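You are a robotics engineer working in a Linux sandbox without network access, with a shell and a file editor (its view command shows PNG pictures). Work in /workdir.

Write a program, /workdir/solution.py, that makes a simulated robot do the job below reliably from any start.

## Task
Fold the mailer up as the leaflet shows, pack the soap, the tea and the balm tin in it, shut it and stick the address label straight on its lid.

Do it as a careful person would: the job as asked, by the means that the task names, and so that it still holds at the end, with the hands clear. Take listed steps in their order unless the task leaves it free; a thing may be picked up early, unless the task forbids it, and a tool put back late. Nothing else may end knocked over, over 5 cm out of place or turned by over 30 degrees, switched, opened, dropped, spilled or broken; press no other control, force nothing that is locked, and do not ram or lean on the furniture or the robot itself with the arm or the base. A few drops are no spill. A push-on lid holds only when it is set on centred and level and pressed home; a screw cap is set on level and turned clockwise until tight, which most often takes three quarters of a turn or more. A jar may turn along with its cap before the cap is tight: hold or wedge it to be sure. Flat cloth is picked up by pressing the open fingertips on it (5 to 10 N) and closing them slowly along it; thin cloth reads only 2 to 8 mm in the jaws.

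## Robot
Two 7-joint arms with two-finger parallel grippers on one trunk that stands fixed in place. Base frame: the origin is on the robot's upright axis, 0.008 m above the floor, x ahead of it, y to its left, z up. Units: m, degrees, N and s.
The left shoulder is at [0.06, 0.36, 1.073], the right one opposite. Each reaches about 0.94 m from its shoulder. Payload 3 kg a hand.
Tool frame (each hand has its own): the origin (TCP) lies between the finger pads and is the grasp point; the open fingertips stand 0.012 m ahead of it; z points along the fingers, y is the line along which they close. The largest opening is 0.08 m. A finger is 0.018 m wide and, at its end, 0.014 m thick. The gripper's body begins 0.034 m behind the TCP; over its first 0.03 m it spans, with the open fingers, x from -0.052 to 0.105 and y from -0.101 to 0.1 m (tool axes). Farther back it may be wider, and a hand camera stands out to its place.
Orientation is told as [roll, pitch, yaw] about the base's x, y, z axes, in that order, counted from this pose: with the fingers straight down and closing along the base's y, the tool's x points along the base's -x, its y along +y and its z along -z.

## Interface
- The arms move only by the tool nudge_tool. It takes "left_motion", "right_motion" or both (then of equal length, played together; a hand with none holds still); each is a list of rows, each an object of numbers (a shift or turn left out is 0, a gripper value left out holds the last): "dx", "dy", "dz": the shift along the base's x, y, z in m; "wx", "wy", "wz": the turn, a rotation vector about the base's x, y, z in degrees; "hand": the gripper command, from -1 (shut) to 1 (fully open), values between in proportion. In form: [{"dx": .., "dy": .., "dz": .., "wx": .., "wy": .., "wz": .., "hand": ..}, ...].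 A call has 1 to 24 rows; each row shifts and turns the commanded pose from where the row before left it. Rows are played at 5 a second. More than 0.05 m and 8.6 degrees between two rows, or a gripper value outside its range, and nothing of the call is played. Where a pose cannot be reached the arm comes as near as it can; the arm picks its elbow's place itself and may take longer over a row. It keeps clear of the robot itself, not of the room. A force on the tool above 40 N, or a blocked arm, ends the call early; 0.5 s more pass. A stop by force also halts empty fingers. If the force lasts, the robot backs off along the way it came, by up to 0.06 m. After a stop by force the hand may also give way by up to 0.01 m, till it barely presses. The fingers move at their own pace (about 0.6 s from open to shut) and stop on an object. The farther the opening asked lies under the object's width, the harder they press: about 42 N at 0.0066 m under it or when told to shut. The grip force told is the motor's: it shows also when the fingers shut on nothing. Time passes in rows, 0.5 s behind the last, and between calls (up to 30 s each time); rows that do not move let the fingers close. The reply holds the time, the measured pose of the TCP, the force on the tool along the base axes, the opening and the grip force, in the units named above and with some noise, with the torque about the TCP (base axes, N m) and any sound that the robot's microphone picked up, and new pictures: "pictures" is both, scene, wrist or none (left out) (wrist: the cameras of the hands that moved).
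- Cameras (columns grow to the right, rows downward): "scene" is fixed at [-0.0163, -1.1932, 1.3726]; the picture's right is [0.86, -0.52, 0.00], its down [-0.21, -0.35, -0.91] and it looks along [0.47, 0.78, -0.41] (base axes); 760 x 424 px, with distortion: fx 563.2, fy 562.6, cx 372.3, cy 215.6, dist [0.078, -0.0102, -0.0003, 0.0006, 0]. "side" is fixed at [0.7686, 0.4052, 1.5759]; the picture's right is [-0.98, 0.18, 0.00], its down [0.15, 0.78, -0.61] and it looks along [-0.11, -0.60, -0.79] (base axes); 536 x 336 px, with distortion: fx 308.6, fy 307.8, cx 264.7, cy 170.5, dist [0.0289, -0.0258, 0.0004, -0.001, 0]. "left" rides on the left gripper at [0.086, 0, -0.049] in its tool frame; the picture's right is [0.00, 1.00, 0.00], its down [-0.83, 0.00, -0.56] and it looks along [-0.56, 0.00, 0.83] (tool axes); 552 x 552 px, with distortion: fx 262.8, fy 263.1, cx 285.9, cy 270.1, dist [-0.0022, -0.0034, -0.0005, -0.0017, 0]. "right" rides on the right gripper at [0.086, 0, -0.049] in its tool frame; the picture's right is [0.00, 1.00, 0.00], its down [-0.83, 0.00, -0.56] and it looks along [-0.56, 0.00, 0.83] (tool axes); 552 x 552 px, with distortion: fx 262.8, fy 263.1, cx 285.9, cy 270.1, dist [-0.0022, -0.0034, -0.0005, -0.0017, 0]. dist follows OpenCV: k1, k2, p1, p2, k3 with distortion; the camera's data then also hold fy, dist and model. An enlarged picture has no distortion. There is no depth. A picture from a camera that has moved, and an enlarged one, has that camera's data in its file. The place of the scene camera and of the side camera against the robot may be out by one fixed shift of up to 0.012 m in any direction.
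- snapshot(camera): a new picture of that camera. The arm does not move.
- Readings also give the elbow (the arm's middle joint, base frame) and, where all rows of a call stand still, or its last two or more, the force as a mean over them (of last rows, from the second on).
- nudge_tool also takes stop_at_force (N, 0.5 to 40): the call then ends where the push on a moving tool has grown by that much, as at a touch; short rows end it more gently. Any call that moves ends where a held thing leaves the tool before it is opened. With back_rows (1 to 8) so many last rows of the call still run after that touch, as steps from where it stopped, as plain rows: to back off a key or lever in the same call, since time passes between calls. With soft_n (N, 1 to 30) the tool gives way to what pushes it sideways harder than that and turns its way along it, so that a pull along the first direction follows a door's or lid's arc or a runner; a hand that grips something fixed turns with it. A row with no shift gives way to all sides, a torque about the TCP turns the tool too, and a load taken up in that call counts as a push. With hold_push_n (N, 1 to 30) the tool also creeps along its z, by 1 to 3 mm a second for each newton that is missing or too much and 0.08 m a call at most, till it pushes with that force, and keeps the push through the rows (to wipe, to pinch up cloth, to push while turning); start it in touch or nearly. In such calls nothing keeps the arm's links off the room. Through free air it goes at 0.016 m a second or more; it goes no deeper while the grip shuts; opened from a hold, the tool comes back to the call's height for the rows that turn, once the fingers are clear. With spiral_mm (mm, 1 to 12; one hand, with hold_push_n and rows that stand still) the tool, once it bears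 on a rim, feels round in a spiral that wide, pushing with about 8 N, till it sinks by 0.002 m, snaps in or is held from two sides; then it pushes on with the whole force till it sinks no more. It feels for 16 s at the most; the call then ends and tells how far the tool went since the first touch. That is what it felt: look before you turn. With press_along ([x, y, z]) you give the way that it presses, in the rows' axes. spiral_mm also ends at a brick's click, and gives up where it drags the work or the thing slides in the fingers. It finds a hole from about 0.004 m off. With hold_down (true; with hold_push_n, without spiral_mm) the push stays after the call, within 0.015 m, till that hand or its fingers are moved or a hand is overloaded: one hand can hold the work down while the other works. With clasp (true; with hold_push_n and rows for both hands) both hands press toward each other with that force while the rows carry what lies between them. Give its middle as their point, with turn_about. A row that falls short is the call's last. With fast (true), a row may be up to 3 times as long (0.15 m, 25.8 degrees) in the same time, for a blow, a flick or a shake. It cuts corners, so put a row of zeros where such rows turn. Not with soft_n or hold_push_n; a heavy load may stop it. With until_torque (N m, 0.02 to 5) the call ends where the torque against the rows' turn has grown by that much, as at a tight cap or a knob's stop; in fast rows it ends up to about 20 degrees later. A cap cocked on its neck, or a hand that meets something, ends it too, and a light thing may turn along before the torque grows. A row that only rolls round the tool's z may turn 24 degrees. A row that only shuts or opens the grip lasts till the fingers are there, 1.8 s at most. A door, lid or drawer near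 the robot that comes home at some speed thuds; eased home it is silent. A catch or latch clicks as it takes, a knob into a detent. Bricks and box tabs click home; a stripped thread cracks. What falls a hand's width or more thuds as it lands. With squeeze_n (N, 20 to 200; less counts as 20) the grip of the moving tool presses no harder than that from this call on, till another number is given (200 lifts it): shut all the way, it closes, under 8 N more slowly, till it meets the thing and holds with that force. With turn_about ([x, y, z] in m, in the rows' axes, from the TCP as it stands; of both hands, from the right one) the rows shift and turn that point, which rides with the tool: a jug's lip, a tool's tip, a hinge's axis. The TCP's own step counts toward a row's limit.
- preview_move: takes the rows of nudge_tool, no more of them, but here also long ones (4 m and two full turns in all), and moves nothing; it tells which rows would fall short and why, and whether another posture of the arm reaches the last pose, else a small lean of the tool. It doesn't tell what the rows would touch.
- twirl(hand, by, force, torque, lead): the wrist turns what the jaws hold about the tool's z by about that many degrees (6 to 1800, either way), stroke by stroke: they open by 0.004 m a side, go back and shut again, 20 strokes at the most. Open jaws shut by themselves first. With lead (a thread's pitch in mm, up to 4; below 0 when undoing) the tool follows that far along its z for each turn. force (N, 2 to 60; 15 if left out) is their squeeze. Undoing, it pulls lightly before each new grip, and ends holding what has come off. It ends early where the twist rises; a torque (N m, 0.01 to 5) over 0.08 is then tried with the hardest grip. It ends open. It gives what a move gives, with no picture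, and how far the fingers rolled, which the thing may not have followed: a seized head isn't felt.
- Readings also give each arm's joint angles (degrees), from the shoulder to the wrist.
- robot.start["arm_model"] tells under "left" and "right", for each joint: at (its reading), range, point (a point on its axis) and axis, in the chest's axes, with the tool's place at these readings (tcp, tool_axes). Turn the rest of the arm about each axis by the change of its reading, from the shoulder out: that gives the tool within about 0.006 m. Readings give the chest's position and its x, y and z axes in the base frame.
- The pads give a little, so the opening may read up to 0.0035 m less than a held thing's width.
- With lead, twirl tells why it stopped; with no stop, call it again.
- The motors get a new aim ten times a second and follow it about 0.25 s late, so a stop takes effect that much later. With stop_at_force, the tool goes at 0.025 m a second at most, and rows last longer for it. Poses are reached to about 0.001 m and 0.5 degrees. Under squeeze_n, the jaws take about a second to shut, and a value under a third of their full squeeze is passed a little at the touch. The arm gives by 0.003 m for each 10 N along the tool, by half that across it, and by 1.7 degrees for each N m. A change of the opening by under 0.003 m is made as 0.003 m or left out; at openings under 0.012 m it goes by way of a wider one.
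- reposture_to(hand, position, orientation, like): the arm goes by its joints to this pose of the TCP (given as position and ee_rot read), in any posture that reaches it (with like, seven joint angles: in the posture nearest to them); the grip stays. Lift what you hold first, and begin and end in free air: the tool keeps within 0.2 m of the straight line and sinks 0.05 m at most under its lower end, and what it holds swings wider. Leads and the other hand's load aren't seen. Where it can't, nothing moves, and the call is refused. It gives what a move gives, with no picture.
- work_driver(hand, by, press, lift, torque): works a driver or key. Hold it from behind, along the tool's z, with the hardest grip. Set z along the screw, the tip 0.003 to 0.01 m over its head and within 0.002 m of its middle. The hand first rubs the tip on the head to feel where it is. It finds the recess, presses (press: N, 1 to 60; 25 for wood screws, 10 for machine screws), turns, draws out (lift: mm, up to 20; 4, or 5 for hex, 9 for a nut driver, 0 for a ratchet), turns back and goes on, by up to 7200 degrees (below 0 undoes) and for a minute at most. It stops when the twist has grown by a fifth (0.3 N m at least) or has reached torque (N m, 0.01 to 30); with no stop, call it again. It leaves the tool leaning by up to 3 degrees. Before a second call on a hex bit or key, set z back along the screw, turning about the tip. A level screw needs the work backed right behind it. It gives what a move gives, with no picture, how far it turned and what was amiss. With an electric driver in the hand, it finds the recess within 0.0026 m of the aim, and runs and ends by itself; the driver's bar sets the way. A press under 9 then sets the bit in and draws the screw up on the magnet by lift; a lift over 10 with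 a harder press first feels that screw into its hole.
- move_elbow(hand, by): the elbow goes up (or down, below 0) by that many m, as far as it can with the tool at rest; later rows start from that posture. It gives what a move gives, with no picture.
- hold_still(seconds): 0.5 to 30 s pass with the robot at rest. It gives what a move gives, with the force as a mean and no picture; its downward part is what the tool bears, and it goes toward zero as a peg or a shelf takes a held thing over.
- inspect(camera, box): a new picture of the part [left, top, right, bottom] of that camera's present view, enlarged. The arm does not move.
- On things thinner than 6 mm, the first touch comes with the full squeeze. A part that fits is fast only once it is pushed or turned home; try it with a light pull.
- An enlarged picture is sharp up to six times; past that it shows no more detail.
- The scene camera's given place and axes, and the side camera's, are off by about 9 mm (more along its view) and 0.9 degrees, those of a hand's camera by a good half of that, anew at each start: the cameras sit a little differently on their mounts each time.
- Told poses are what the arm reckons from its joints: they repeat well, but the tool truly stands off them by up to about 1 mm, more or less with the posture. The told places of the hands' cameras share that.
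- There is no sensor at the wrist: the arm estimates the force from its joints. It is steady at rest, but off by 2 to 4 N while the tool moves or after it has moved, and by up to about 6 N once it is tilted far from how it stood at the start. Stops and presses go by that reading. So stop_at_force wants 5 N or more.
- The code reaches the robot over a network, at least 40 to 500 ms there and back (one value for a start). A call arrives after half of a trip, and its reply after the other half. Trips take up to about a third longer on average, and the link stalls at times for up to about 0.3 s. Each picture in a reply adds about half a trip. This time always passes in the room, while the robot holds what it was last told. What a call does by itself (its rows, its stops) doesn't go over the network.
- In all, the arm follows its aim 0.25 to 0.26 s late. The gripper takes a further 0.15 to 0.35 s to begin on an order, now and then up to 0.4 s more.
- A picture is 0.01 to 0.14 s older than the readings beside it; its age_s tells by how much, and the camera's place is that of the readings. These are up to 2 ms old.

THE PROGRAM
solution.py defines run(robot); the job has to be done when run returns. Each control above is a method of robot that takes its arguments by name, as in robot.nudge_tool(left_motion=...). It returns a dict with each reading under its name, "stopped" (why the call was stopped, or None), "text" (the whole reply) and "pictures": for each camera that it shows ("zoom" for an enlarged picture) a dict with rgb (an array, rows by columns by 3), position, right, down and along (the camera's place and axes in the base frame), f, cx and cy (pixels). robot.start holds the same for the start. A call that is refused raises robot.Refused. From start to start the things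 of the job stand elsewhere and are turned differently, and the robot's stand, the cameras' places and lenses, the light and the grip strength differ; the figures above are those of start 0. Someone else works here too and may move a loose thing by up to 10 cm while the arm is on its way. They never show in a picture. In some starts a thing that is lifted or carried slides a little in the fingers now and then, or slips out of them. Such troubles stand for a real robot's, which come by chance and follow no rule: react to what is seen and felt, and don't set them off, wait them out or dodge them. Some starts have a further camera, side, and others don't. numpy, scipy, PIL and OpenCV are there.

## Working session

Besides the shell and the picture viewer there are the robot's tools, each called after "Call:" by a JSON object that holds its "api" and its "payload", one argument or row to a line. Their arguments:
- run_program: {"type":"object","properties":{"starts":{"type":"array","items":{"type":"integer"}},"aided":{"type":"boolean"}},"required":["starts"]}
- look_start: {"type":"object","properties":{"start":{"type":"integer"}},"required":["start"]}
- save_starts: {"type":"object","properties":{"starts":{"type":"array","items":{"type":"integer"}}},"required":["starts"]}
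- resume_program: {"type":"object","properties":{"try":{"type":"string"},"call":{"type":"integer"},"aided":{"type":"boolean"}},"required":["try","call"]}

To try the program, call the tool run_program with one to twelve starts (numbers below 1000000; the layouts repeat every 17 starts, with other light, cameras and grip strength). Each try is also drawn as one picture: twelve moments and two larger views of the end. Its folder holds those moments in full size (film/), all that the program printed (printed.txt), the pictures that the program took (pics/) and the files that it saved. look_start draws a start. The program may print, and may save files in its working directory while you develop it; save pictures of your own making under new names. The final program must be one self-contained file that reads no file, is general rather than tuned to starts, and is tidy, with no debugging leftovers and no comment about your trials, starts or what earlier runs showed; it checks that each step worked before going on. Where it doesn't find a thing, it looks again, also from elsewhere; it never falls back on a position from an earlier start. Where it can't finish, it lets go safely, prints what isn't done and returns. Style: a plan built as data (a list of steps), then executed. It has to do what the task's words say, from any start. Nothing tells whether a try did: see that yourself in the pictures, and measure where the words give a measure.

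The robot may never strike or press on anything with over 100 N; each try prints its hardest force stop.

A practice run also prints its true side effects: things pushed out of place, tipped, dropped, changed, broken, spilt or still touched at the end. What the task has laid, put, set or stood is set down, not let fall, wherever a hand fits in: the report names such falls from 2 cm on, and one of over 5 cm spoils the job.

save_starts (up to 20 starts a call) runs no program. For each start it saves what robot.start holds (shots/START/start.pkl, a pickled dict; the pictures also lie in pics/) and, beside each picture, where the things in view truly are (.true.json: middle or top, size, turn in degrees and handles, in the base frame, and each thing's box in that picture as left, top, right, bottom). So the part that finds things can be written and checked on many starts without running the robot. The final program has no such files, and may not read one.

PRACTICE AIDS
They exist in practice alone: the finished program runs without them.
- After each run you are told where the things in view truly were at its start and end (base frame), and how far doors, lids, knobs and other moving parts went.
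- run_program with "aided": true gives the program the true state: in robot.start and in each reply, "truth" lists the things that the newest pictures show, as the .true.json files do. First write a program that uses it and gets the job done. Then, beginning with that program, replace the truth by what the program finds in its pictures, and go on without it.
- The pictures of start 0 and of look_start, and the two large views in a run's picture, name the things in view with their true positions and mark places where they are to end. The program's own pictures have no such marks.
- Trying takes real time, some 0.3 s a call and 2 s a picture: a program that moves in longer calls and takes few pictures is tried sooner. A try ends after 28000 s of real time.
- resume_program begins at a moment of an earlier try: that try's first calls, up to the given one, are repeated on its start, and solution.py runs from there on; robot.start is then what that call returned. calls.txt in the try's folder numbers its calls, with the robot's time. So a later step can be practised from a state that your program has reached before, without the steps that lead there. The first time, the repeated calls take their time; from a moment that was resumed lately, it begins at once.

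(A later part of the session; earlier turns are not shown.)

```bash
cd /workdir && wc -l dev/*.py && cat dev/steps.py
```

```text
   198 dev/bench.py
    27 dev/collect.py
   326 dev/core.py
    98 dev/dbg.py
   115 dev/dbg_old.py
    79 dev/fake.py
    15 dev/geo.py
    90 dev/lib0.py
    22 dev/looks.py
    42 dev/off.py
   210 dev/sight.py
   766 dev/steps.py
   406 dev/steps_old.py
  2394 total


# Getting ready

def nearer_hand(place):
    return 'left' if place[1] > -60 else 'right'


def survey(rig, bench):
    """Finds everything, and learns from the blank's outline how the cameras sit on the hands."""
    blank, mounts, doubts = bench.mailer, list(bench.mounts.values()), {'x': 30, 'y': 30, 'yaw': 10}
    rig.rest()
    views = bench.overview() + bench.watch((560, -80), 200, 240, 400, 34)
    blank.search(views, True)
    blank.fit(views, {**doubts, 'z': 15})
    views += bench.close_views()
    if blank.fit(views, {**doubts, 'z': 15}, mounts, (10, 7, 4, 2, 2)) < 0.7:
        raise Trouble('the flat mailer is not to be made out')
    hand = nearer_hand(blank.frame.origin)
    touch = Pose(blank.frame.out((0, 25, 3 + TIP + 3)), DOWNWARD, 30)
    rig.travel(hand, raised(touch, 10), bench.height + 130)
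    depth = rig.bear(hand, touch, -UP, 2.5, 8)
    rig.move({hand: raised(touch, 60)})
    if depth is None:
        raise Trouble('the mailer is not to be felt where it was seen')
    blank.state['z'] += 3 - depth
    blank.fit(views, doubts, mounts)
    bench.find_table(views)
    for name, thing in bench.things.items():
        thing.state['z'] = bench.height
        bench.find(name, views)
    bench.find_obstacles(views)
    bench.choose_spots()
    bench.look()


def hover(rig, bench, hand, name, pose_over):
    """Brings the hand over a thing, till its camera shows the thing where it was expected."""
    thing = bench.things[name]
    for attempt in range(5):
        expected, pose = thing.frame, pose_over(thing.frame)
        rig.travel(hand, pose._replace(p=pose.p + pose.R @ (15, 0, -15) * attempt, gap=80), pose.p[2])
        if not bench.settle(name, [bench.view(hand)], 150):
            bench.find(name, bench.watch(bench.box_spot.origin, 230, 330, 380, 30))
        elif apart(expected.origin, thing.frame.origin) < 12:
            return thing.frame
    raise Trouble(f'the {name} is not to be made out from close by')


def grasp_of(bench, name, hand):
    """The way to take a good by its upper half that leaves the fingers and the hand most room."""
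    good, frame = GOODS[name], bench.things[name].frame
    solids = [bench.things[other].frame.out(GOODS[other].solid) for other in GOODS if other != name]
    others = np.vstack([np.linspace(solid, np.roll(solid, shift, axis=0), 12).reshape(-1, 3) for solid in solids for shift in (2, 4)])

    def fault(yaw, back, spare):
        along, across, _ = np.abs(Frame(frame.origin, spin(yaw)).into(others) + (back, 0, 0)).T
        return (300 * np.minimum(lack(along, 15), lack(across, good.width / 2 + spare + 22)).max()
                + 20 * bench.crowding(frame.origin, yaw, HAND_ROOM) + abs(wrap(yaw - 20 * SIDE[hand])) + 9 * abs(back - 4) - 9 * spare)

    yaws, backs = ([frame.yaw, wrap(frame.yaw + 180)], range(-20, 21, 8)) if good.lean else (range(-90, 151, 15), [0])
    yaw, back, spare = min(product(yaws, backs, (12, 6)), key=lambda way: fault(*way))
    shoulder = (bench.rig.arms[hand].points[0] - frame.origin)[:2] @ spin(yaw)[:2, :2]
    stretch = unit(shoulder) * np.interp(np.linalg.norm(shoulder), (730, 800), (0, 10))
    return Frame(frame.origin, spin(yaw)).pose((-back, 0, 10), (-1, 0, 0), good.width + 2 * spare, leaning(*stretch))


def check_held(rig, hand, name):
    if abs(rig.gap(hand) - GOODS[name].width + 1) > 5:
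        raise Trouble(f'the {name} is not in the hand')


def pick_up(rig, bench, hand, name):
    """Tells how far from its middle the good is held."""
    hover(rig, bench, hand, name, lambda frame: raised(grasp_of(bench, name, hand), 105))
    grasp = grasp_of(bench, name, hand)
    rig.travel(hand, raised(grasp, 30), grasp.p[2] + 80)
    if rig.move({hand: grasp}, step=6, stop_at_force=12):
        raise Trouble(f'something is in the way at the {name}')
    rig.grip(hand, 0, squeeze_n=20)
    check_held(rig, hand, name)
    rig.loads[hand] = grasp._replace(gap=0)
    return (grasp.p - bench.things[name].frame.origin) @ grasp.R[:, 0]


def set_down(rig, hand, name, pose, height):
    rig.travel(hand, raised(pose, 30), height)
    check_held(rig, hand, name)
    if rig.move({hand: [raised(pose, height) for height in (10, 7, 4, 2, 0)]}, step=5, stop_at_force=12) and rig.aim[hand].p[2] > pose.p[2] + 11:
        raise Trouble(f'something lies under the {name}')
    rig.grip(hand, GOODS[name].width + 4)
    del rig.loads[hand]
    rig.move({hand: [drawn_back(rig.aim[hand], distance) for distance in (6, 14, 100)]}, step=15, squeeze_n=200)


def clear_away(rig, bench, name):
    """Sets a good aside if it lies where the blank is to be turned or folded, close to another, or at arm's length."""
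    thing = bench.things[name]
    spot, hand = thing.frame.origin, nearer_hand(thing.frame.origin)
    if max(bench.intrusion(spot), bench.jostling(name, spot), apart(spot, rig.arms[hand].points[0]) - 730) > 8:
        back = pick_up(rig, bench, hand, name)
        place = Frame(bench.parking_place(name, hand), bench.table.axes)
        set_down(rig, hand, name, place.pose((-back, 0, 10), (-1, 0, 0), 0), bench.height + 110)
        thing.state.update(x=place.origin[0], y=place.origin[1], yaw=place.yaw)
        if not bench.settle(name, [bench.view(hand)], 40):
            raise Trouble(f'the {name} is not where it was set down')


def keep_clear(rig, bench):
    """Sets aside any good that the last look shows to have been moved into the way."""
    for name in GOODS:
        spot = bench.things[name].frame.origin
        if bench.settle(name, bench.views, 120) and bench.intrusion(bench.things[name].frame.origin) > bench.intrusion(spot) + 15:
            clear_away(rig, bench, name)
            bench.look()


# The flat blank

def drag(rig, bench, middle, shift, sweep):
    """Slides and turns the blank under one fingertip of each hand, set on its flat part to either side of the middle."""
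    blank, paths, away = bench.mailer.frame, {}, 1 if middle[0] + shift[0] / 2 < 520 else -1
    outline = painted((600, 600), [face[:, :2] + 300 for face in mailer_faces(bench.mailer.state, UP)])
    room = cv2.distanceTransform(cv2.morphologyEx(outline, cv2.MORPH_CLOSE, disc(4)), cv2.DIST_L2, 5)
    for hand, side in SIDE.items():
        spots = {radius: middle + spin(-sweep / 2) @ (0, -side * radius, 0) for radius in range(50, int(min(150, 235 - blank.into(middle)[1])), 5)}
        radius = max(radius for radius, spot in spots.items()
                     if radius == 50 or room.T[tuple(np.int32(blank.into(spot)[:2] + 300))] > 24 and bench.table.into(spot)[0] > 20)
        paths[hand] = [Frame(middle + shift * 1.05 * part, spin(sweep * (part - 0.5))).pose(
            (0, -side * radius, -3), (0, -side, 0), 16, leaning(10 * away, -side * 10), (9, 21, TIP), (away, 0, 0)) for part in np.linspace(0, 1, 9)]
    rig.travel_both({hand: raised(path[0], 30) for hand, path in paths.items()}, bench.height + 110)
    rig.move({hand: path[0] for hand, path in paths.items()}, step=5)
    rig.move(paths, step=12, snags=1)
    rig.move({hand: raised(path[-1], 30) for hand, path in paths.items()}, step=10)


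def turn_blank(rig, bench):
    for _ in range(9):
        blank = bench.look()
        middle = blank.out((0, 50, 0))
        shift, angle = bench.turning_spot.origin - middle, wrap(bench.turning_spot.yaw - blank.yaw)
        if abs(angle) < 12:
            return
        cramped = bench.crowding(middle, 0, TURNING_ROOM) > 15 and np.linalg.norm(shift) > 30
        drag(rig, bench, middle, shift, 0 if cramped else np.clip(angle * 1.25, -70, 70))
    raise Trouble('the blank does not turn')


def slide_blank(rig, bench, spot, middle, tolerance):
    """Slides the blank to the spot by the part round its point `middle`."""
    for _ in range(6):
        blank = bench.mailer.frame
        angle = wrap(spot.yaw - blank.yaw)
        if np.all(np.abs([*spot.into(blank.origin)[:2], angle]) < tolerance):
            return
        drag(rig, bench, blank.out(middle), spot.out(middle) - blank.out(middle), np.clip(angle * 1.25, -70, 70))
        bench.look()
    raise Trouble('the blank does not slide')


def slide_over_edge(rig, bench):
    turn_blank(rig, bench)
    slide_blank(rig, bench, bench.edge_spot, (0, 50, 0), (9, 20, 5))


def slide_inland(rig, bench):
    bench.look()
    slide_blank(rig, bench, bench.flat_spot, (0, 150, 0), (40, 25, 10))


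def flat_hold(box, u, v, lean):
    return box.pose((u, v, 3), (0, np.sign(lean), 0), 60, leaning(0, lean), (9, 0, TIP))


def press_on(rig, hand, pose, force):
    """Sets the fingertips on the board and presses it to the table."""
    rig.move({hand: raised(pose, 7)}, step=15)
    idle, depth = rig.force(hand)[2], 6.0
    for _ in range(3):
        rig.move({hand: raised(pose, -depth)}, step=3, snags=1)
        missing = force - (rig.force(hand)[2] - idle)
        if abs(missing) < 2:
            break
        depth = min(depth + missing / 2.6, 13)
    if missing > force / 2:
        raise Trouble('nothing to hold down was felt')


def rock_blank(rig, bench):
    """Breaks the back crease by lifting the front edge where it overhangs, so that the blank rocks on that crease."""
    box = bench.mailer.frame
    u, away = -bench.table.into(box.out((0, -106, 0)))[0] - 20, np.interp(bench.table.origin[0], (290, 480), (33, 5))

    def pad(angle, out=0.0):
        point = (u, 52.5 - 157 * cos(angle) - out, 1.5 + 157 * sin(angle))
        fingers = leaning(0, -min(16 + 2 * angle, 24 + angle / 2)) * cos(away) - (sin(away), 0, 0)
        return box.pose(point, (-1, 0, 0), 80, fingers, (0, 40, 2), (0, -1, 0))

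    rig.travel('left', raised(flat_hold(box, 0, 75, 25), 30), bench.height + 130)
    press_on(rig, 'left', flat_hold(box, 0, 75, 25), 22)
    rig.travel('right', raised(pad(0, 14), 30), bench.height + 130, [pad(0), pad(40)])
    if rig.move({'right': pad(0, 14)}, step=6, stop_at_force=10):
        raise Trouble('the finger does not pass the edge of the table')
    rig.move({'right': [pad(angle) for angle in [0, 3, *range(6, 43, 6), *range(36, 11, -6)]] + [pad(10, 20), raised(pad(10, 30), 50)]}, step=10)
    rig.move({'left': raised(rig.aim['left'], 50)}, step=10)


def fold_front(rig, bench):
    box = bench.mailer.frame
    crease = box.sub((25, -52.5, 1.5), (0, -1, 0), (1, 0, 0))

    def tip(out, height):
        return crease.pose((out, 0, height), (1, 0, 0), 50, leaning(29), (-8.5, 0, TIP))

    def push(angle):
        return tip(42 * cos(angle) + 1.5 * sin(angle), max(9.5, 42 * sin(angle) - 1.5 * cos(angle)))

    rig.travel('left', raised(flat_hold(box, 0, 75, 25), 30), bench.height + 130)
    press_on(rig, 'left', flat_hold(box, 0, 75, 25), 14)
    rig.travel('right', tip(75, 30), bench.height + 110, [push(15), push(150)])
    rig.move({'right': [tip(75, 10), tip(46, 9.5)]}, step=10)
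    for v, lean, angles in ((10, 25, [*range(15, 76, 10), *range(65, 14, -10)]), (28, 28, [*range(20, 151, 10), *range(140, 49, -10)])):
        hold = flat_hold(box, -19, v, lean)
        rig.move({'left': [raised(rig.aim['left'], 30), raised(hold, 20)]}, step=10)
        press_on(rig, 'left', hold, 23)
        rig.move({'right': [push(angle) for angle in angles]})
    rig.move({hand: raised(rig.aim[hand], 110) for hand in HANDS})


def fold_back(rig, bench):
    box = bench.mailer.frame
    crease = box.sub((0, 52.5, 1.5), (0, 1, 0), (1, 0, 0))

    def push(angle, reach, lean, behind=0.0, give=0.0):
        point = (reach * cos(angle) + (1.5 - give) * sin(angle), 0, reach * sin(angle) - (1.5 - give) * cos(angle))
        return crease.pose(point, (1, 0, 0), 50, leaning(lean), (-8.5, 0, TIP - behind))

    def over(angle, firm=1.0):
        return push(angle, np.interp(angle, (100, 125), (62, 50)), np.interp(angle, (80, 100, 150), (50, 44, 25)),
                    give=firm * np.interp(angle, (100, 135, 150), (2, 7, 13)))

    hold = flat_hold(box, 0, -28, -27)
    lift = [push(angle, 204, np.interp(angle, (10, 40), (30, 46)), 14) for angle in [6, *range(10, 45, 7)]]
    lift += [push(angle, 190, 46) for angle in range(50, 100, 7)]
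    rig.travel('left', raised(push(6, 230, 30, 14), 20), bench.height + 150, lift + [over(140)])
    rig.move({'left': push(6, 230, 30, 14)}, step=8)
    rig.travel('right', drawn_back(hold, 10), bench.height + 150)
    press_on(rig, 'right', hold, 26)
    rig.move({'left': lift})
    rig.move({'left': push(99, 62, 44)}, step=15)
    rig.move({'left': [over(angle) for angle in range(105, 141, 5)]})
    rig.move({'left': [over(angle, 0.3) for angle in range(136, 79, -8)] + [push(35, 110, 40), push(20, 220, 30)]}, step=15)
    rig.move({'right': [raised(hold, 5), drawn_back(hold, 100)]}, step=15)


# The tray

def pinch_board(rig, hand, what, thickness=3.0):
    rig.grip(hand, 0)
    if abs(rig.gap(hand) - thickness) > 2:
        raise Trouble(f'the {hand} hand missed the {what}')


def wall_hold(box, hand, angle, gap=0, u=80):
    """The jaws on the front wall; the farther from its middle, the more the hand leans outward."""
    side, along, lean = SIDE[hand], np.array([0, -cos(angle), sin(angle)]), (u - 50) / 3
    return box.pose((side * u, -52.5, 1.5) + along * 24, (side, 0, 0), gap, -along * cos(lean) - (side * sin(lean), 0, 0), (0, 0, 0))


def take_wall(rig, bench, hand, u=80):
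    angle = np.clip(bench.mailer.state['front wall'] + 8, 76, 86)
    hold = wall_hold(bench.mailer.frame, hand, angle, 40, u)
    rig.travel(hand, drawn_back(hold, 55), bench.height + 130)
    rig.move({hand: hold}, step=10)
    pinch_board(rig, hand, 'front wall')
    return angle


def brace_wall(rig, box, hand, angle, u=80):
    rig.move({hand: raised(wall_hold(box, hand, angle, u=u), -6)}, step=3, swing=4)


def leave_wall(rig, box, hand, angle):
    rig.move({hand: wall_hold(box, hand, angle)}, step=3, swing=4)
    rig.grip(hand, 40)
    rig.move({hand: drawn_back(rig.aim[hand], 70)})


def stand_aside(rig, box, hand):
    rig.travel(hand, box.pose((SIDE[hand] * 260, -50, 140), (0, -1, 0), 44), box.origin[2] + 100)


def turn_tray(rig, bench):
    """Takes the blank by its front wall to where the box is finished."""
    ends = bench.mailer.frame, bench.box_spot
    way = [ends[0], *(Frame(bench.turning_spot.origin, end.axes) for end in ends), ends[1]]
    angle = take_wall(rig, bench, 'right')
    rig.move({'right': [wall_hold(Frame(start.origin + (end.origin - start.origin) * part, spin(start.yaw + wrap(end.yaw - start.yaw) * part)), 'right', angle)
                        for start, end in zip(way, way[1:]) for part in np.linspace(0, 1, 9)[1:]]}, step=20)
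    leave_wall(rig, bench.box_spot, 'right', angle)
    bench.mailer.state.update(x=bench.box_spot.origin[0], y=bench.box_spot.origin[1], yaw=bench.box_spot.yaw)


def sweep_ear(rig, box, hand, end, wall, first=0):
< truncated lines 320-483 >
...ench, hand, name)
    rig.travel(hand, box.pose((SIDE[hand] * 270, -20, 100), (0, -1, 0), 0), bench.height + 112)
    check_held(rig, hand, name)
    height = 13 + good.width / 2 * abs(sin(good.lean)) if good.lean else 26
    set_down(rig, hand, name, box.pose((good.place, min(2 - back, -2 - back / 2), height), (0, -1, 0), 0, leaning(good.lean)), bench.height + 100)


def check_packed(bench, name):
    good, box = GOODS[name], bench.mailer.frame
    packed = Thing(good.tint, lambda *_: [good.solid], 20, yaw=box.yaw + 90, **dict(zip('xyz', box.out((good.place, 0, 3)))))
    if packed.showing(bench.views) < 0.2:
        raise Trouble(f'the {name} does not show in the box')
    bench.things[name] = packed


# The lid

def lid_frame(box, angle):
    """On the lid's crease: y is the lid's outer normal and z runs along the lid, which stands upright at angle 0."""
    return box.sub((0, 53.3, 56.3), (1, 0, 0), (0, cos(angle), sin(angle)), (0, -sin(angle), cos(angle)))


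def side_hold(box, hand, gap):
    return box.pose((SIDE[hand] * 100, -15, 38), (0, -1, 0), gap, leaning(0, -30))


def take_side(rig, box, hand):
    rig.travel(hand, drawn_back(side_hold(box, hand, 44), 45), box.origin[2] + 130)
    rig.move({hand: side_hold(box, hand, 44)}, step=10)
    pinch_board(rig, hand, 'side wall', 9.7)
    rig.move({hand: raised(rig.aim[hand], -5)}, step=3)


def leave_side(rig, box, hand):
    rig.move({hand: side_hold(box, hand, 0)}, step=3)
    rig.grip(hand, 44)
    away = drawn_back(rig.aim[hand], 45)
    rig.move({hand: [away, away._replace(p=away.p + box.axes @ (SIDE[hand] * 130, 0, 40))]})


def bend_flap(rig, hand, crease, lean, camera, height):
    """Breaks the crease of a flap of the lid. In the crease's frame the flap starts along z and folds towards -y."""
    def hold(angle, gap=0):
        flap = crease.sub(y=(0, cos(angle), sin(angle)), z=(0, -sin(angle), cos(angle)))
        return flap.pose((0, 0, 30), (camera, 0, 0), gap, leaning(lean), (0, 0, 0))

    rig.travel(hand, drawn_back(hold(0, 70), 45), height, [hold(0), hold(88)])
    rig.move({hand: hold(0, 70)})
    pinch_board(rig, hand, 'flap')
    rig.move({hand: [hold(angle) for angle in [*range(8, 89, 8), *range(80, 47, -8)]]})
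    rig.grip(hand, 38)
    rig.move({hand: drawn_back(hold(48, 38), 50)})


def sweep_flap(rig, hand, crease, lean, height):
    """Pushes a bent flap past square with one fingertip, the other finger behind the lid."""
    def push(angle):
        point = (0, -34 * sin(angle) + 1.5 * cos(angle), 34 * cos(angle) + 1.5 * sin(angle))
        return crease.pose(point, (1, 0, 0), 38, leaning(lean), (9 * np.sign(lean), np.interp(angle, (60, 100), (28, 19)), TIP), (0, -1, 0))

    rig.travel(hand, drawn_back(push(45), 40), height, [push(150)])
    rig.move({hand: [push(angle) for angle in range(45, 109, 9)]}, step=8)


def fold_wing(rig, bench, hand):
    """Pinches a wing flat on the lid, so that it springs back square."""
    box, side = bench.mailer.frame, SIDE[hand]
    crease = lid_frame(box, bench.lid_angle).sub((side * 92.3, 0, 60), (0, 0, 1), (0, 1, 0), (side, 0, 0))

    def pinch(width, gap, height=-29):
        return crease.pose((0, 1.5, height), (1, 0, 0), gap, leaning(20), (9, width / 2, TIP), (0, 1, 0))

    take_side(rig, box, OTHER[hand])
    if bench.mailer.state[f'{hand} wing'] < 30:
        bend_flap(rig, hand, crease, 52, -1, bench.height + 230)
    sweep_flap(rig, hand, crease, 20, bench.height + 230)
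    rig.move({hand: [pinch(34, 34, -17), pinch(28, 28, -24), pinch(18, 18), pinch(8, 0)]}, step=4)
    pinch_board(rig, hand, 'folded wing', 6)
    rig.move({hand: [pinch(26, 30), pinch(56, 62), pinch(56, 62, 42), raised(pinch(56, 62, 70), 60)]}, step=8)
    leave_side(rig, box, OTHER[hand])


def fold_tuck(rig, bench, hand):
    """Bends the tuck flap past square and draws the lid forward by it."""
    box, start = bench.mailer.frame, bench.lid_angle

    def crease(u, lid):
        return lid_frame(box, lid).sub((SIDE[hand] * u, 0, 101.8), (SIDE[hand], 0, 0))

    def straddle(lid, gap=38, tuck=111):
        slant = max(0, lid * 0.8)
        reach = (38 * cos(slant) - 2) / sin(tuck)
        point = (0, -reach * sin(tuck) + 1.5 * cos(tuck), reach * cos(tuck) + 1.5 * sin(tuck))
        return crease(10, lid).pose(point, (1, 0, 0), gap, leaning(0, slant), (0, 19, TIP), (0, -1, 0))

    take_side(rig, box, OTHER[hand])
    if bench.mailer.state['tuck flap'] < 30:
        bend_flap(rig, hand, crease(66, start), -4, 1, bench.height + 230)
    sweep_flap(rig, hand, crease(10, start), 0, bench.height + 230)
    rig.move({hand: straddle(start + 3)})
    leave_side(rig, box, OTHER[hand])
    rig.move({hand: [straddle(lid) for lid in np.linspace(start + 8, 42, 11)]})
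    rig.move({hand: [straddle(42, gap) for gap in (50, 65, 80, 80)] + [raised(straddle(35, 80), 70)]}, step=6)


def shut_lid(rig, bench):
    """The right hand stops the box from sliding and pushes the lid; the left one steers the tuck flap in and presses it home."""
    box = bench.mailer.frame

    def guide(lid, tuck, reach=32):
        point = lid_frame(box, lid).out((-15, -reach * sin(tuck) + 1.5 * cos(tuck), 101.8 + reach * cos(tuck) + 1.5 * sin(tuck)))
        return box.pose(box.into(point), (-0.3, -1, 0), 20, leaning(-8, -np.clip(lid + tuck - 90, 0, 36)), (-9, 24, TIP), (-1, 0, 0))

    def push(lid, u=0, v=53):
        lean = np.interp(lid, (50, 75), (0, 10))
        return box.pose((u, v, 57), (0, 1, 0), 80, leaning(0, -lean), (-9, 0, TIP - 61 + 45 * cos(lid - lean) / sin(lid - lean)))

    rig.travel('left', guide(bench.lid_angle + 2, 25), bench.height + 220, [guide(64, 110)])
    rig.move({'left': [guide(lid, tuck) for lid, tuck in ((bench.lid_angle + 6, 57), (36, 65), (48, 71))]}, step=5, swing=4)
    rig.travel('right', push(44, 190, 90), bench.height + 140, [push(44), push(80)])
    rig.move({'right': push(44, 0, 90)})
    rig.move({'right': [push(45), push(49)]}, step=8)
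    for lid, tuck in ((53, 92), (58, 110), (64, 110)):
        rig.move({'left': guide(lid, tuck), 'right': push(lid + 1)}, step=5, swing=4)
    rig.move({'left': guide(73, 108, 18), 'right': push(76)}, step=3)
    rig.move({'left': [guide(73, 60, 30), drawn_back(guide(73, 60, 30), 30)]})
    rig.move({'right': push(81)}, step=3)
    rig.move({'right': [push(50, 0, 60), push(44, 0, 110), push(44, 190, 110), raised(push(44, 220, 60), 100)]})
    home = box.pose((0, -38, 57.8), (0, -1, 0), 60, leaning(0, -8), (9, 0, TIP))
    rig.move({'left': raised(home, 45)})
    rig.move({'left': [raised(home, -8), raised(home, -8), raised(home, 45)]}, step=5)


# The label

def label_hold(frame, hand, back, height, gap=0):
    """The hand on the near end of a label whose length runs along the frame's x."""
    return frame.pose((-back, 0, height), (0, -SIDE[hand], 0), gap, (cos(43), 0, -sin(43)))


def label_place(bench):
    return bench.mailer.frame.sub((0, 1.5, 57), (0, 1, 0), (-1, 0, 0))


def take_label(rig, bench):
    """Peels the label off the feeder with a hand that has room for it; tells which."""
    wrist = bench.things['label'].frame.out((-270, 0, 0))
    hand = min(HANDS, key=lambda hand: abs(apart(wrist, rig.arms[hand].points[0]) - 490))
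    rig.travel(OTHER[hand], Pose(np.array([380, -680 * SIDE[OTHER[hand]], 1080]), DOWNWARD, 20), bench.height + 200)
    frame = hover(rig, bench, hand, 'label', lambda frame: frame.pose((-40, 0, LABEL_HEIGHT + 100), (-1, 0, 0), 80))
    hold = partial(label_hold, frame.sub((0, 0, LABEL_HEIGHT)), hand)
    rig.travel(hand, hold(70, 2, 30), bench.height + 165, [hold(31, 4), hold(13, 110)])
    rig.move({hand: hold(31, 4, 30)}, step=8)
    rig.grip(hand, 0)
    rig.move({hand: [hold(13, 60), hold(13, 110)]}, step=5)
    return hand


def sight_label(rig, bench, hand):
    """Tells how the label is shifted and turned in the tool's axes, as the other hand sees it."""
    pose, helper, sheet = rig.aim[hand], OTHER[hand], slab(60, 0, TIP, 86)[2:6]

    def free_part(state, _):
        return [(sheet @ turn((state['droop'], state['skew'], 0)).T + (state['aside'], 0, state['ahead'])) @ pose.R.T]

    label = Thing('white', free_part, 0, **dict(zip('xyz', pose.p)), aside=0.0, ahead=0.0, skew=0.0, droop=0.0)
    middle = drawn_back(pose, -45).p
    rig.travel(helper, eye_pose(middle + (40, -SIDE[helper] * 210, 210), middle, 42), bench.height + 200)
    if label.fit([bench.view(helper)], {'aside': 5, 'ahead': 5, 'skew': 6, 'droop': 3}, reaches=(14, 10, 7, 4, 2)) < 0.45:
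        raise Trouble('the label does not show in the hand')
    return np.array([label.state['aside'], 0, label.state['ahead']]), turn((0, label.state['skew'], 0))


def stick_label(rig, bench):
    """One hand lays the label's far end on the lid; the other pins it there, and dabs it down when the first has slipped off."""
    lid, hand = label_place(bench).sub((3, 0, 0)), take_label(rig, bench)
    rig.travel(hand, label_hold(lid, hand, 8, 70), lid.origin[2] + 120, [label_hold(lid, hand, 28, 14)])
    helper, (shift, skew) = OTHER[hand], sight_label(rig, bench, hand)

    def hold(*place):
        pose = label_hold(lid, hand, *place)
        return Pose(pose.p - pose.R @ skew.T @ shift, pose.R @ skew.T, pose.gap)

    def dab(along, height, gap, lean=0):
        return lid.pose((along, 0, height), (1, 0, 0), gap, leaning(lean), (9 * np.sign(lean), 0, TIP))

    rig.move({hand: [hold(*place) for place in ((8, 54), (11, 50), (19, 40), (24, 30), (27.5, 20), (29, 15))]}, step=3)
    stand_aside(rig, bench.mailer.frame, helper)
    rig.travel(helper, drawn_back(dab(34, 0, 20, 26), 30), lid.origin[2] + 120, [dab(-34, 0, 20)])
    rig.move({helper: [dab(34, 4, 20, 26), dab(34, -8, 20, 26)]}, step=5)
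    rig.move({hand: [hold(23.5, 21, 16)] * 4})
    rig.move({hand: [hold(30, 19, 16), hold(46, 19, 16)]}, step=2)
    rig.move({hand: [hold(70, 19, 16), hold(80, 50, 16)]}, step=8)
    rig.move({hand: label_hold(lid.sub((0, -250 * SIDE[hand], 0)), hand, 0, 100, 16)})
    stand_aside(rig, bench.mailer.frame, hand)
    rig.move({helper: dab(34, 17, 20, 26)})
    rig.move({helper: [dab(along, height, gap) for gap in (4, 30) for along in (33, 16, 0, -16, -33) for height in (10, -6, -6, 10)]}, step=6)
    rig.move({helper: raised(rig.aim[helper], 60)})


def check_label(bench):
    lid, white = label_place(bench), bench.things['label']
    stuck = Thing(white.tint, white.solids, white.level, yaw=lid.yaw, **dict(zip('xyz', lid.out((0, 0, -LABEL_HEIGHT)))))
    if stuck.showing(bench.views) < 0.4:
        raise Trouble('the label does not show on the lid')
    if stuck.fit(bench.views, {'x': 8, 'y': 8, 'z': 2, 'yaw': 8}) < 0.5 or abs(wrap(stuck.frame.yaw - lid.yaw)) > 6:
        raise Trouble('the label is not straight')


# The plan. `folds` tells what a look after the step must show: the (lowest, usual) angle of each crease.
# A step that `locks` leaves them at rest for good; one that is `felt` counts only if it ran without trouble;
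# one that `sweeps` the table needs the goods out of its way.

Step = namedtuple('Step', 'title action arguments folds locks felt sweeps check', defaults=((), None, False, False, False, None))
Folding = partial(Step, sweeps=True)


def ears_in(hand):
    return {f'{hand} front ear': (60, 90), f'{hand} back ear': (60, 86)}


def side_bent(hand):
    return {f'{hand} outer wall': (18, 32)}


UPRIGHT = {'front wall': (60, 89), 'back wall': (75, 89), 'base': (-9, 0)}
PLAN = [
    Step('find the things', survey),
    *(Step(f'move the {name} out of the way', clear_away, (name,)) for name in GOODS),
    Step("slide the blank over the table's edge", slide_over_edge),
    Folding('break the back crease', rock_blank, (), {'back wall': (5, 13), 'lid': (-10, 0)}),
    Folding('slide the blank back', slide_inland),
    Folding('fold the front wall up', fold_front, (), {'front wall': (55, 70)}),
    Folding('fold the back wall up', fold_back, (), {'back wall': (55, 68), 'lid': (-35, -15), 'base': (-9, 0)}),
    Folding('turn the front wall to the robot', turn_tray, (), {}, felt=True),
    *(Folding(f'fold the {hand} ears in', fold_ears, (hand,), ears_in(hand), felt=True) for hand in HANDS),
    Folding('bend the right side up', lift_side, ('right',), side_bent('right')),
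    Folding('lock the right side', lock_first_side, ('right',), UPRIGHT, locks=True, felt=True),
    Folding('bend the left side up', lift_side, ('left',), side_bent('left')),
    Folding('lock the left side', lock_second_side, ('left',), {}, felt=True),
    *(Step(f'pack the {name}', pack, (name,), {}, check=check_packed) for name in GOODS),
    *(Step(f'fold the {hand} wing', fold_wing, (hand,), {f'{hand} wing': (78, 95)}) for hand in HANDS),
    Step('fold the tuck flap', fold_tuck, ('left',), {'lid': (5, 20), 'tuck flap': (45, 62)}),
    Step('shut the lid', shut_lid, (), {'lid': (84, 92), 'tuck flap': (60, 88)}, locks=True),
    Step('stick the label on', stick_label, (), {'lid': (84, 92)}, check=check_label),
]


def let_go(rig):
    """Puts back what a hand carries, opens the hands and draws them clear."""
    for hand in HANDS:
        try:
            origin = rig.loads.pop(hand, None)
            if origin and rig.gap(hand) > 15:
                rig.travel(hand, raised(origin, 20), origin.p[2] + 220)
                rig.move({hand: origin}, step=5, stop_at_force=12)
            rig.aim[hand] = rig.measured(hand)
            rig.grip(hand, min(rig.gap(hand) + 25, 80), squeeze_n=200, snags=1)
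            rig.move({hand: drawn_back(rig.aim[hand], 60)}, step=8, snags=1)
        except (Trouble, rig.robot.Refused) as trouble:
            print(f'The {hand} hand does not come clear: {trouble}.')
    rig.rest()


def carry_out(rig, bench, step):
    """Tries a step up to three times; tells whether it is done."""
    for _ in range(3):
        try:
            if step.sweeps:
                keep_clear(rig, bench)
            step.action(rig, bench, *step.arguments)
            hopeful = True
        except (Trouble, rig.robot.Refused) as trouble:
            print(f'Could not {step.title}: {trouble}.')
            let_go(rig)
            hopeful = step.folds is not None and not step.felt
        try:
            if step.folds is not None:
                bench.look(step.folds)
            if step.check:
                step.check(bench, *step.arguments)
        except (Trouble, rig.robot.Refused) as trouble:
            print(f'After trying to {step.title}, {trouble}.')
            rig.rest()
            continue
        if hopeful:
            bench.fix({name: usual for name, (_, usual) in step.folds.items()} if step.locks else {})
            return True
    return False


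def run(robot):
    rig = Rig(robot)
    bench = Bench(rig)
    for index, step in enumerate(PLAN):
        if not carry_out(rig, bench, step):
            print('Not done: ' + '; '.join(later.title for later in PLAN[index:]) + '.')
            return
    print('The mailer is folded, packed, shut and labelled.')
```

```bash
cd /workdir && sed -n 318,486p dev/steps.py
```

```text
def raise_back(rig, box, hand):
    """Pulls the back wall upright by its ear and lets it go gently, so that it rests as steeply as it can."""
    def hold(angle, gap=0):
        along, inward = np.array([0, cos(angle), sin(angle)]), np.array([0, -sin(angle), cos(angle)])
        return box.pose((SIDE[hand] * 100, 52.5, 1.5) + along * 28 + inward * 30, (0, -1, 0), gap, leaning(0, 60 - angle), (0, 0, 0))

    rig.travel(hand, raised(hold(66, 40), 40), box.origin[2] + 90)
    rig.move({hand: hold(66, 40)}, step=10)
    pinch_board(rig, hand, 'back ear')
    rig.move({hand: [hold(angle) for angle in (75, 85, 92, 88, 84, 80)]})
    rig.grip(hand, 40)
    rig.move({hand: raised(rig.aim[hand], 60)})


def fold_ears(rig, bench, hand):
    box, holder = bench.mailer.frame, OTHER[hand]
    take_wall(rig, bench, holder)
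    brace_wall(rig, box, holder, 85)
    sweep_ear(rig, box, hand, -1, 83)
    sweep_ear(rig, box, hand, 1, bench.mailer.state['back wall'])
    raise_back(rig, box, hand)
    stand_aside(rig, box, hand)
    leave_wall(rig, box, holder, 80)


def lift_side(rig, bench, hand):
    """Tips the box till a finger fits under its side strip, and bends the strip up. Ears that would bar it are pushed in first."""
    box, holder = bench.mailer.frame, OTHER[hand]
    crease = box.sub((SIDE[hand] * 103.3, 0, 1.5), (SIDE[hand], 0, 0))

    def pad(angle, out=0):
        point = (115.5 * cos(angle) + out, -10, 115.5 * sin(angle))
        return crease.pose(point, (0, -1, 0), 36, leaning(25, -8 * min(1, angle / 60)), (0, 18, 0), (1, 0, 0))

    wall, upright = take_wall(rig, bench, holder), bench.mailer.state['back wall'] > 82
    if upright:
        brace_wall(rig, box, holder, 89)
        for end in (-1, 1):
            sweep_ear(rig, box, hand, end, 90, 60)
    rig.travel(hand, raised(pad(10, 25), 25), bench.height + 100, [pad(10), pad(100)])
    rig.move({hand: pad(10, 25), holder: wall_hold(tipped(box, 10), holder, wall)}, step=8, swing=4)
    rig.move({holder: wall_hold(tipped(box, 20), holder, wall)}, step=8, swing=4)
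    rig.move({hand: pad(10)}, step=10)
    rig.move({holder: [wall_hold(tipped(box, angle), holder, wall) for angle in (15, 10, 5, 0)]})
    brace_wall(rig, box, holder, 89)
    rig.move({hand: [pad(angle) for angle in [*range(20, 101, 10), *range(90, 39, -10)]] + [pad(30, 35)]})
    if not upright:
        rig.move({hand: raised(rig.aim[hand], 40)})
        raise_back(rig, box, hand)
    stand_aside(rig, box, hand)
    leave_wall(rig, box, holder, wall + 2)


def corner_hold(box, hand, angle, press, splay=7.5):
    """The jaws round the front ear while the back of the hand bears on the top of the back ear."""
    side = SIDE[hand]
    point = (side * (100 + 83 * sin(splay)), 52.5 - 22 * sin(angle) + 51 * cos(angle), 1.5 + 22 * cos(angle) + 51 * sin(angle) - press)
    along = np.array([side * sin(splay), cos(splay), 0])
    return box.pose(point, -along, 40, -along * sin(14) - UP * cos(14), (-47, 0, -42))


def hold_both_walls(rig, bench, hand):
    """Leaves one hand holding the front and the back wall upright."""
    box, helper, angle = bench.mailer.frame, OTHER[hand], bench.mailer.state['back wall']
    take_wall(rig, bench, helper, 50)
    brace_wall(rig, box, helper, 90, 50)
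    rig.travel(hand, corner_hold(box, hand, angle, -12), bench.height + 100)
    rig.move({hand: [*(corner_hold(box, hand, step, 4) for step in np.linspace(angle, 90, 5)), corner_hold(box, hand, 90, 5, 11)]}, step=4, swing=2)
    pinch_board(rig, hand, 'front ear')
    rig.grip(helper, 30)
    rig.move({helper: drawn_back(rig.aim[helper], 70)})


def work_tabs(rig, hand, pinch):
    """Squeezes the rolled side while rocking the hand, and presses on its top; tells whether both tabs clicked."""
    rig.heard = ''
    for _ in range(5):
        for width, lean in ((24, 9), (19, 15), (15, 20), (13, 10), (11, 4), (10, 0)):
            rig.move({hand: pinch(min(width, rig.gap(hand)), lean)}, swing=2, snags=1)
            if rig.gap(hand) > width + 8:
                return False
        if rig.heard.count('click') < 2:
            for height, gap in ((15, 13.5), (9, 13.5), (9, 9.9), (5, 9.9), (15, 9.9)):
                rig.move({hand: pinch(10, 0, height)._replace(gap=gap)}, step=2, snags=1)
        if rig.heard.count('click') >= 2:
            return True
    return False


def roll_side(rig, bench, hand):
    """Stands the outer wall up, rolls the inner wall over the ears and works its tabs into their slots."""
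    box, state = bench.mailer.frame, bench.mailer.state
    crease = box.sub((SIDE[hand] * 103.3, 0, 1.5), (SIDE[hand], 0, 0))

    def finger(out, height, gap, lean, across):
        return crease.pose((out, -8, height), (0, -1, 0), gap, leaning(lean, -np.interp(height, (20, 40), (2, 8))), (0, across, TIP), (1, 0, 0))

    def shove(out, height, gap=12):
        return finger(out, height, gap, np.interp(out, (50, 100), (20, 10)), -gap / 2 - 14)

    def straddle(out, height, gap, lean):
        return finger(out, height, gap, lean, -gap / 2)

    def pinch(width, lean, height=15):
        return finger(1.5, height, 0, lean, width / 2)

    if state[f'{hand} inner wall'] < 30:
        rig.travel(hand, shove(118, 40), bench.height + 110, [shove(0, 100), pinch(10, 0)])
        rig.move({hand: [shove(100 * cos(angle), 100 * sin(angle)) for angle in range(30, 91, 10)]})
        rig.move({hand: [shove(-40 * sin(angle), 58 + 40 * cos(angle), 60) for angle in range(0, 81, 20)]
                  + [straddle(-38, 60, 60, 20), straddle(-38, 47, 60, 20), straddle(-34, 35, 60, 15)]}, step=8)
    else:
        round_curl = finger(44, 27, 80, 20, 40)
        rig.travel(hand, drawn_back(round_curl, 50), bench.height + 110, [pinch(10, 0)])
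        for pose in (round_curl, *(finger(1.5, 46, gap, 20, gap / 2) for gap in range(80, 43, -6))):
            rig.move({hand: pose}, step=8)
    bench.fix({f'{hand} outer wall': 52, f'{hand} wall top': 32, f'{hand} inner wall': 70})
    rig.move({hand: [straddle(-34, 35, 44, 15), straddle(-27, 24, 36, 12), straddle(-23, 18, 28, 9)]}, step=5)
    home = work_tabs(rig, hand, pinch)
    rig.grip(hand, 40)
    rig.move({hand: [finger(18, 15, 40, 10, 20), finger(30, 85, 40, 10, 20)]})
    stand_aside(rig, box, hand)
    if not home:
        raise Trouble('the tabs do not click home')
    bench.fix({f'{hand} outer wall': 90, f'{hand} wall top': 81, f'{hand} inner wall': 99, f'{hand} front ear': 90, f'{hand} back ear': 90})


def lock_first_side(rig, bench, hand):
    holder = OTHER[hand]
    hold_both_walls(rig, bench, holder)
    roll_side(rig, bench, hand)
    rig.grip(holder, 40)
    rig.move({holder: raised(rig.aim[holder], 70)})


def lock_second_side(rig, bench, hand):
    box, holder = bench.mailer.frame, OTHER[hand]
    take_wall(rig, bench, holder)
    brace_wall(rig, box, holder, 89)
    roll_side(rig, bench, hand)
    leave_wall(rig, box, holder, 85)


# The goods

def pack(rig, bench, name):
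    good, thing, box = GOODS[name], bench.things[name], bench.mailer.frame
    hand = 'left' if box.into(thing.frame.origin)[0] < 0 else 'right'
    back = pick_up(rig, bench, hand, name)
    rig.travel(hand, box.pose((SIDE[hand] * 270, -20, 100), (0, -1, 0), 0), bench.height + 112)
    check_held(rig, hand, name)
    height = 13 + good.width / 2 * abs(sin(good.lean)) if good.lean else 26
    set_down(rig, hand, name, box.pose((good.place, min(2 - back, -2 - back / 2), height), (0, -1, 0), 0, leaning(good.lean)), bench.height + 100)


def check_packed(bench, name):
    good, box = GOODS[name], bench.mailer.frame
    packed = Thing(good.tint, lambda *_: [good.solid], 20, yaw=box.yaw + 90, **dict(zip('xyz', box.out((good.place, 0, 3)))))
    if packed.showing(bench.views) < 0.2:
        raise Trouble(f'the {name} does not show in the box')
    bench.things[name] = packed


# The lid

def lid_frame(box, angle):
    """On the lid's crease: y is the lid's outer normal and z runs along the lid, which stands upright at angle 0."""
```

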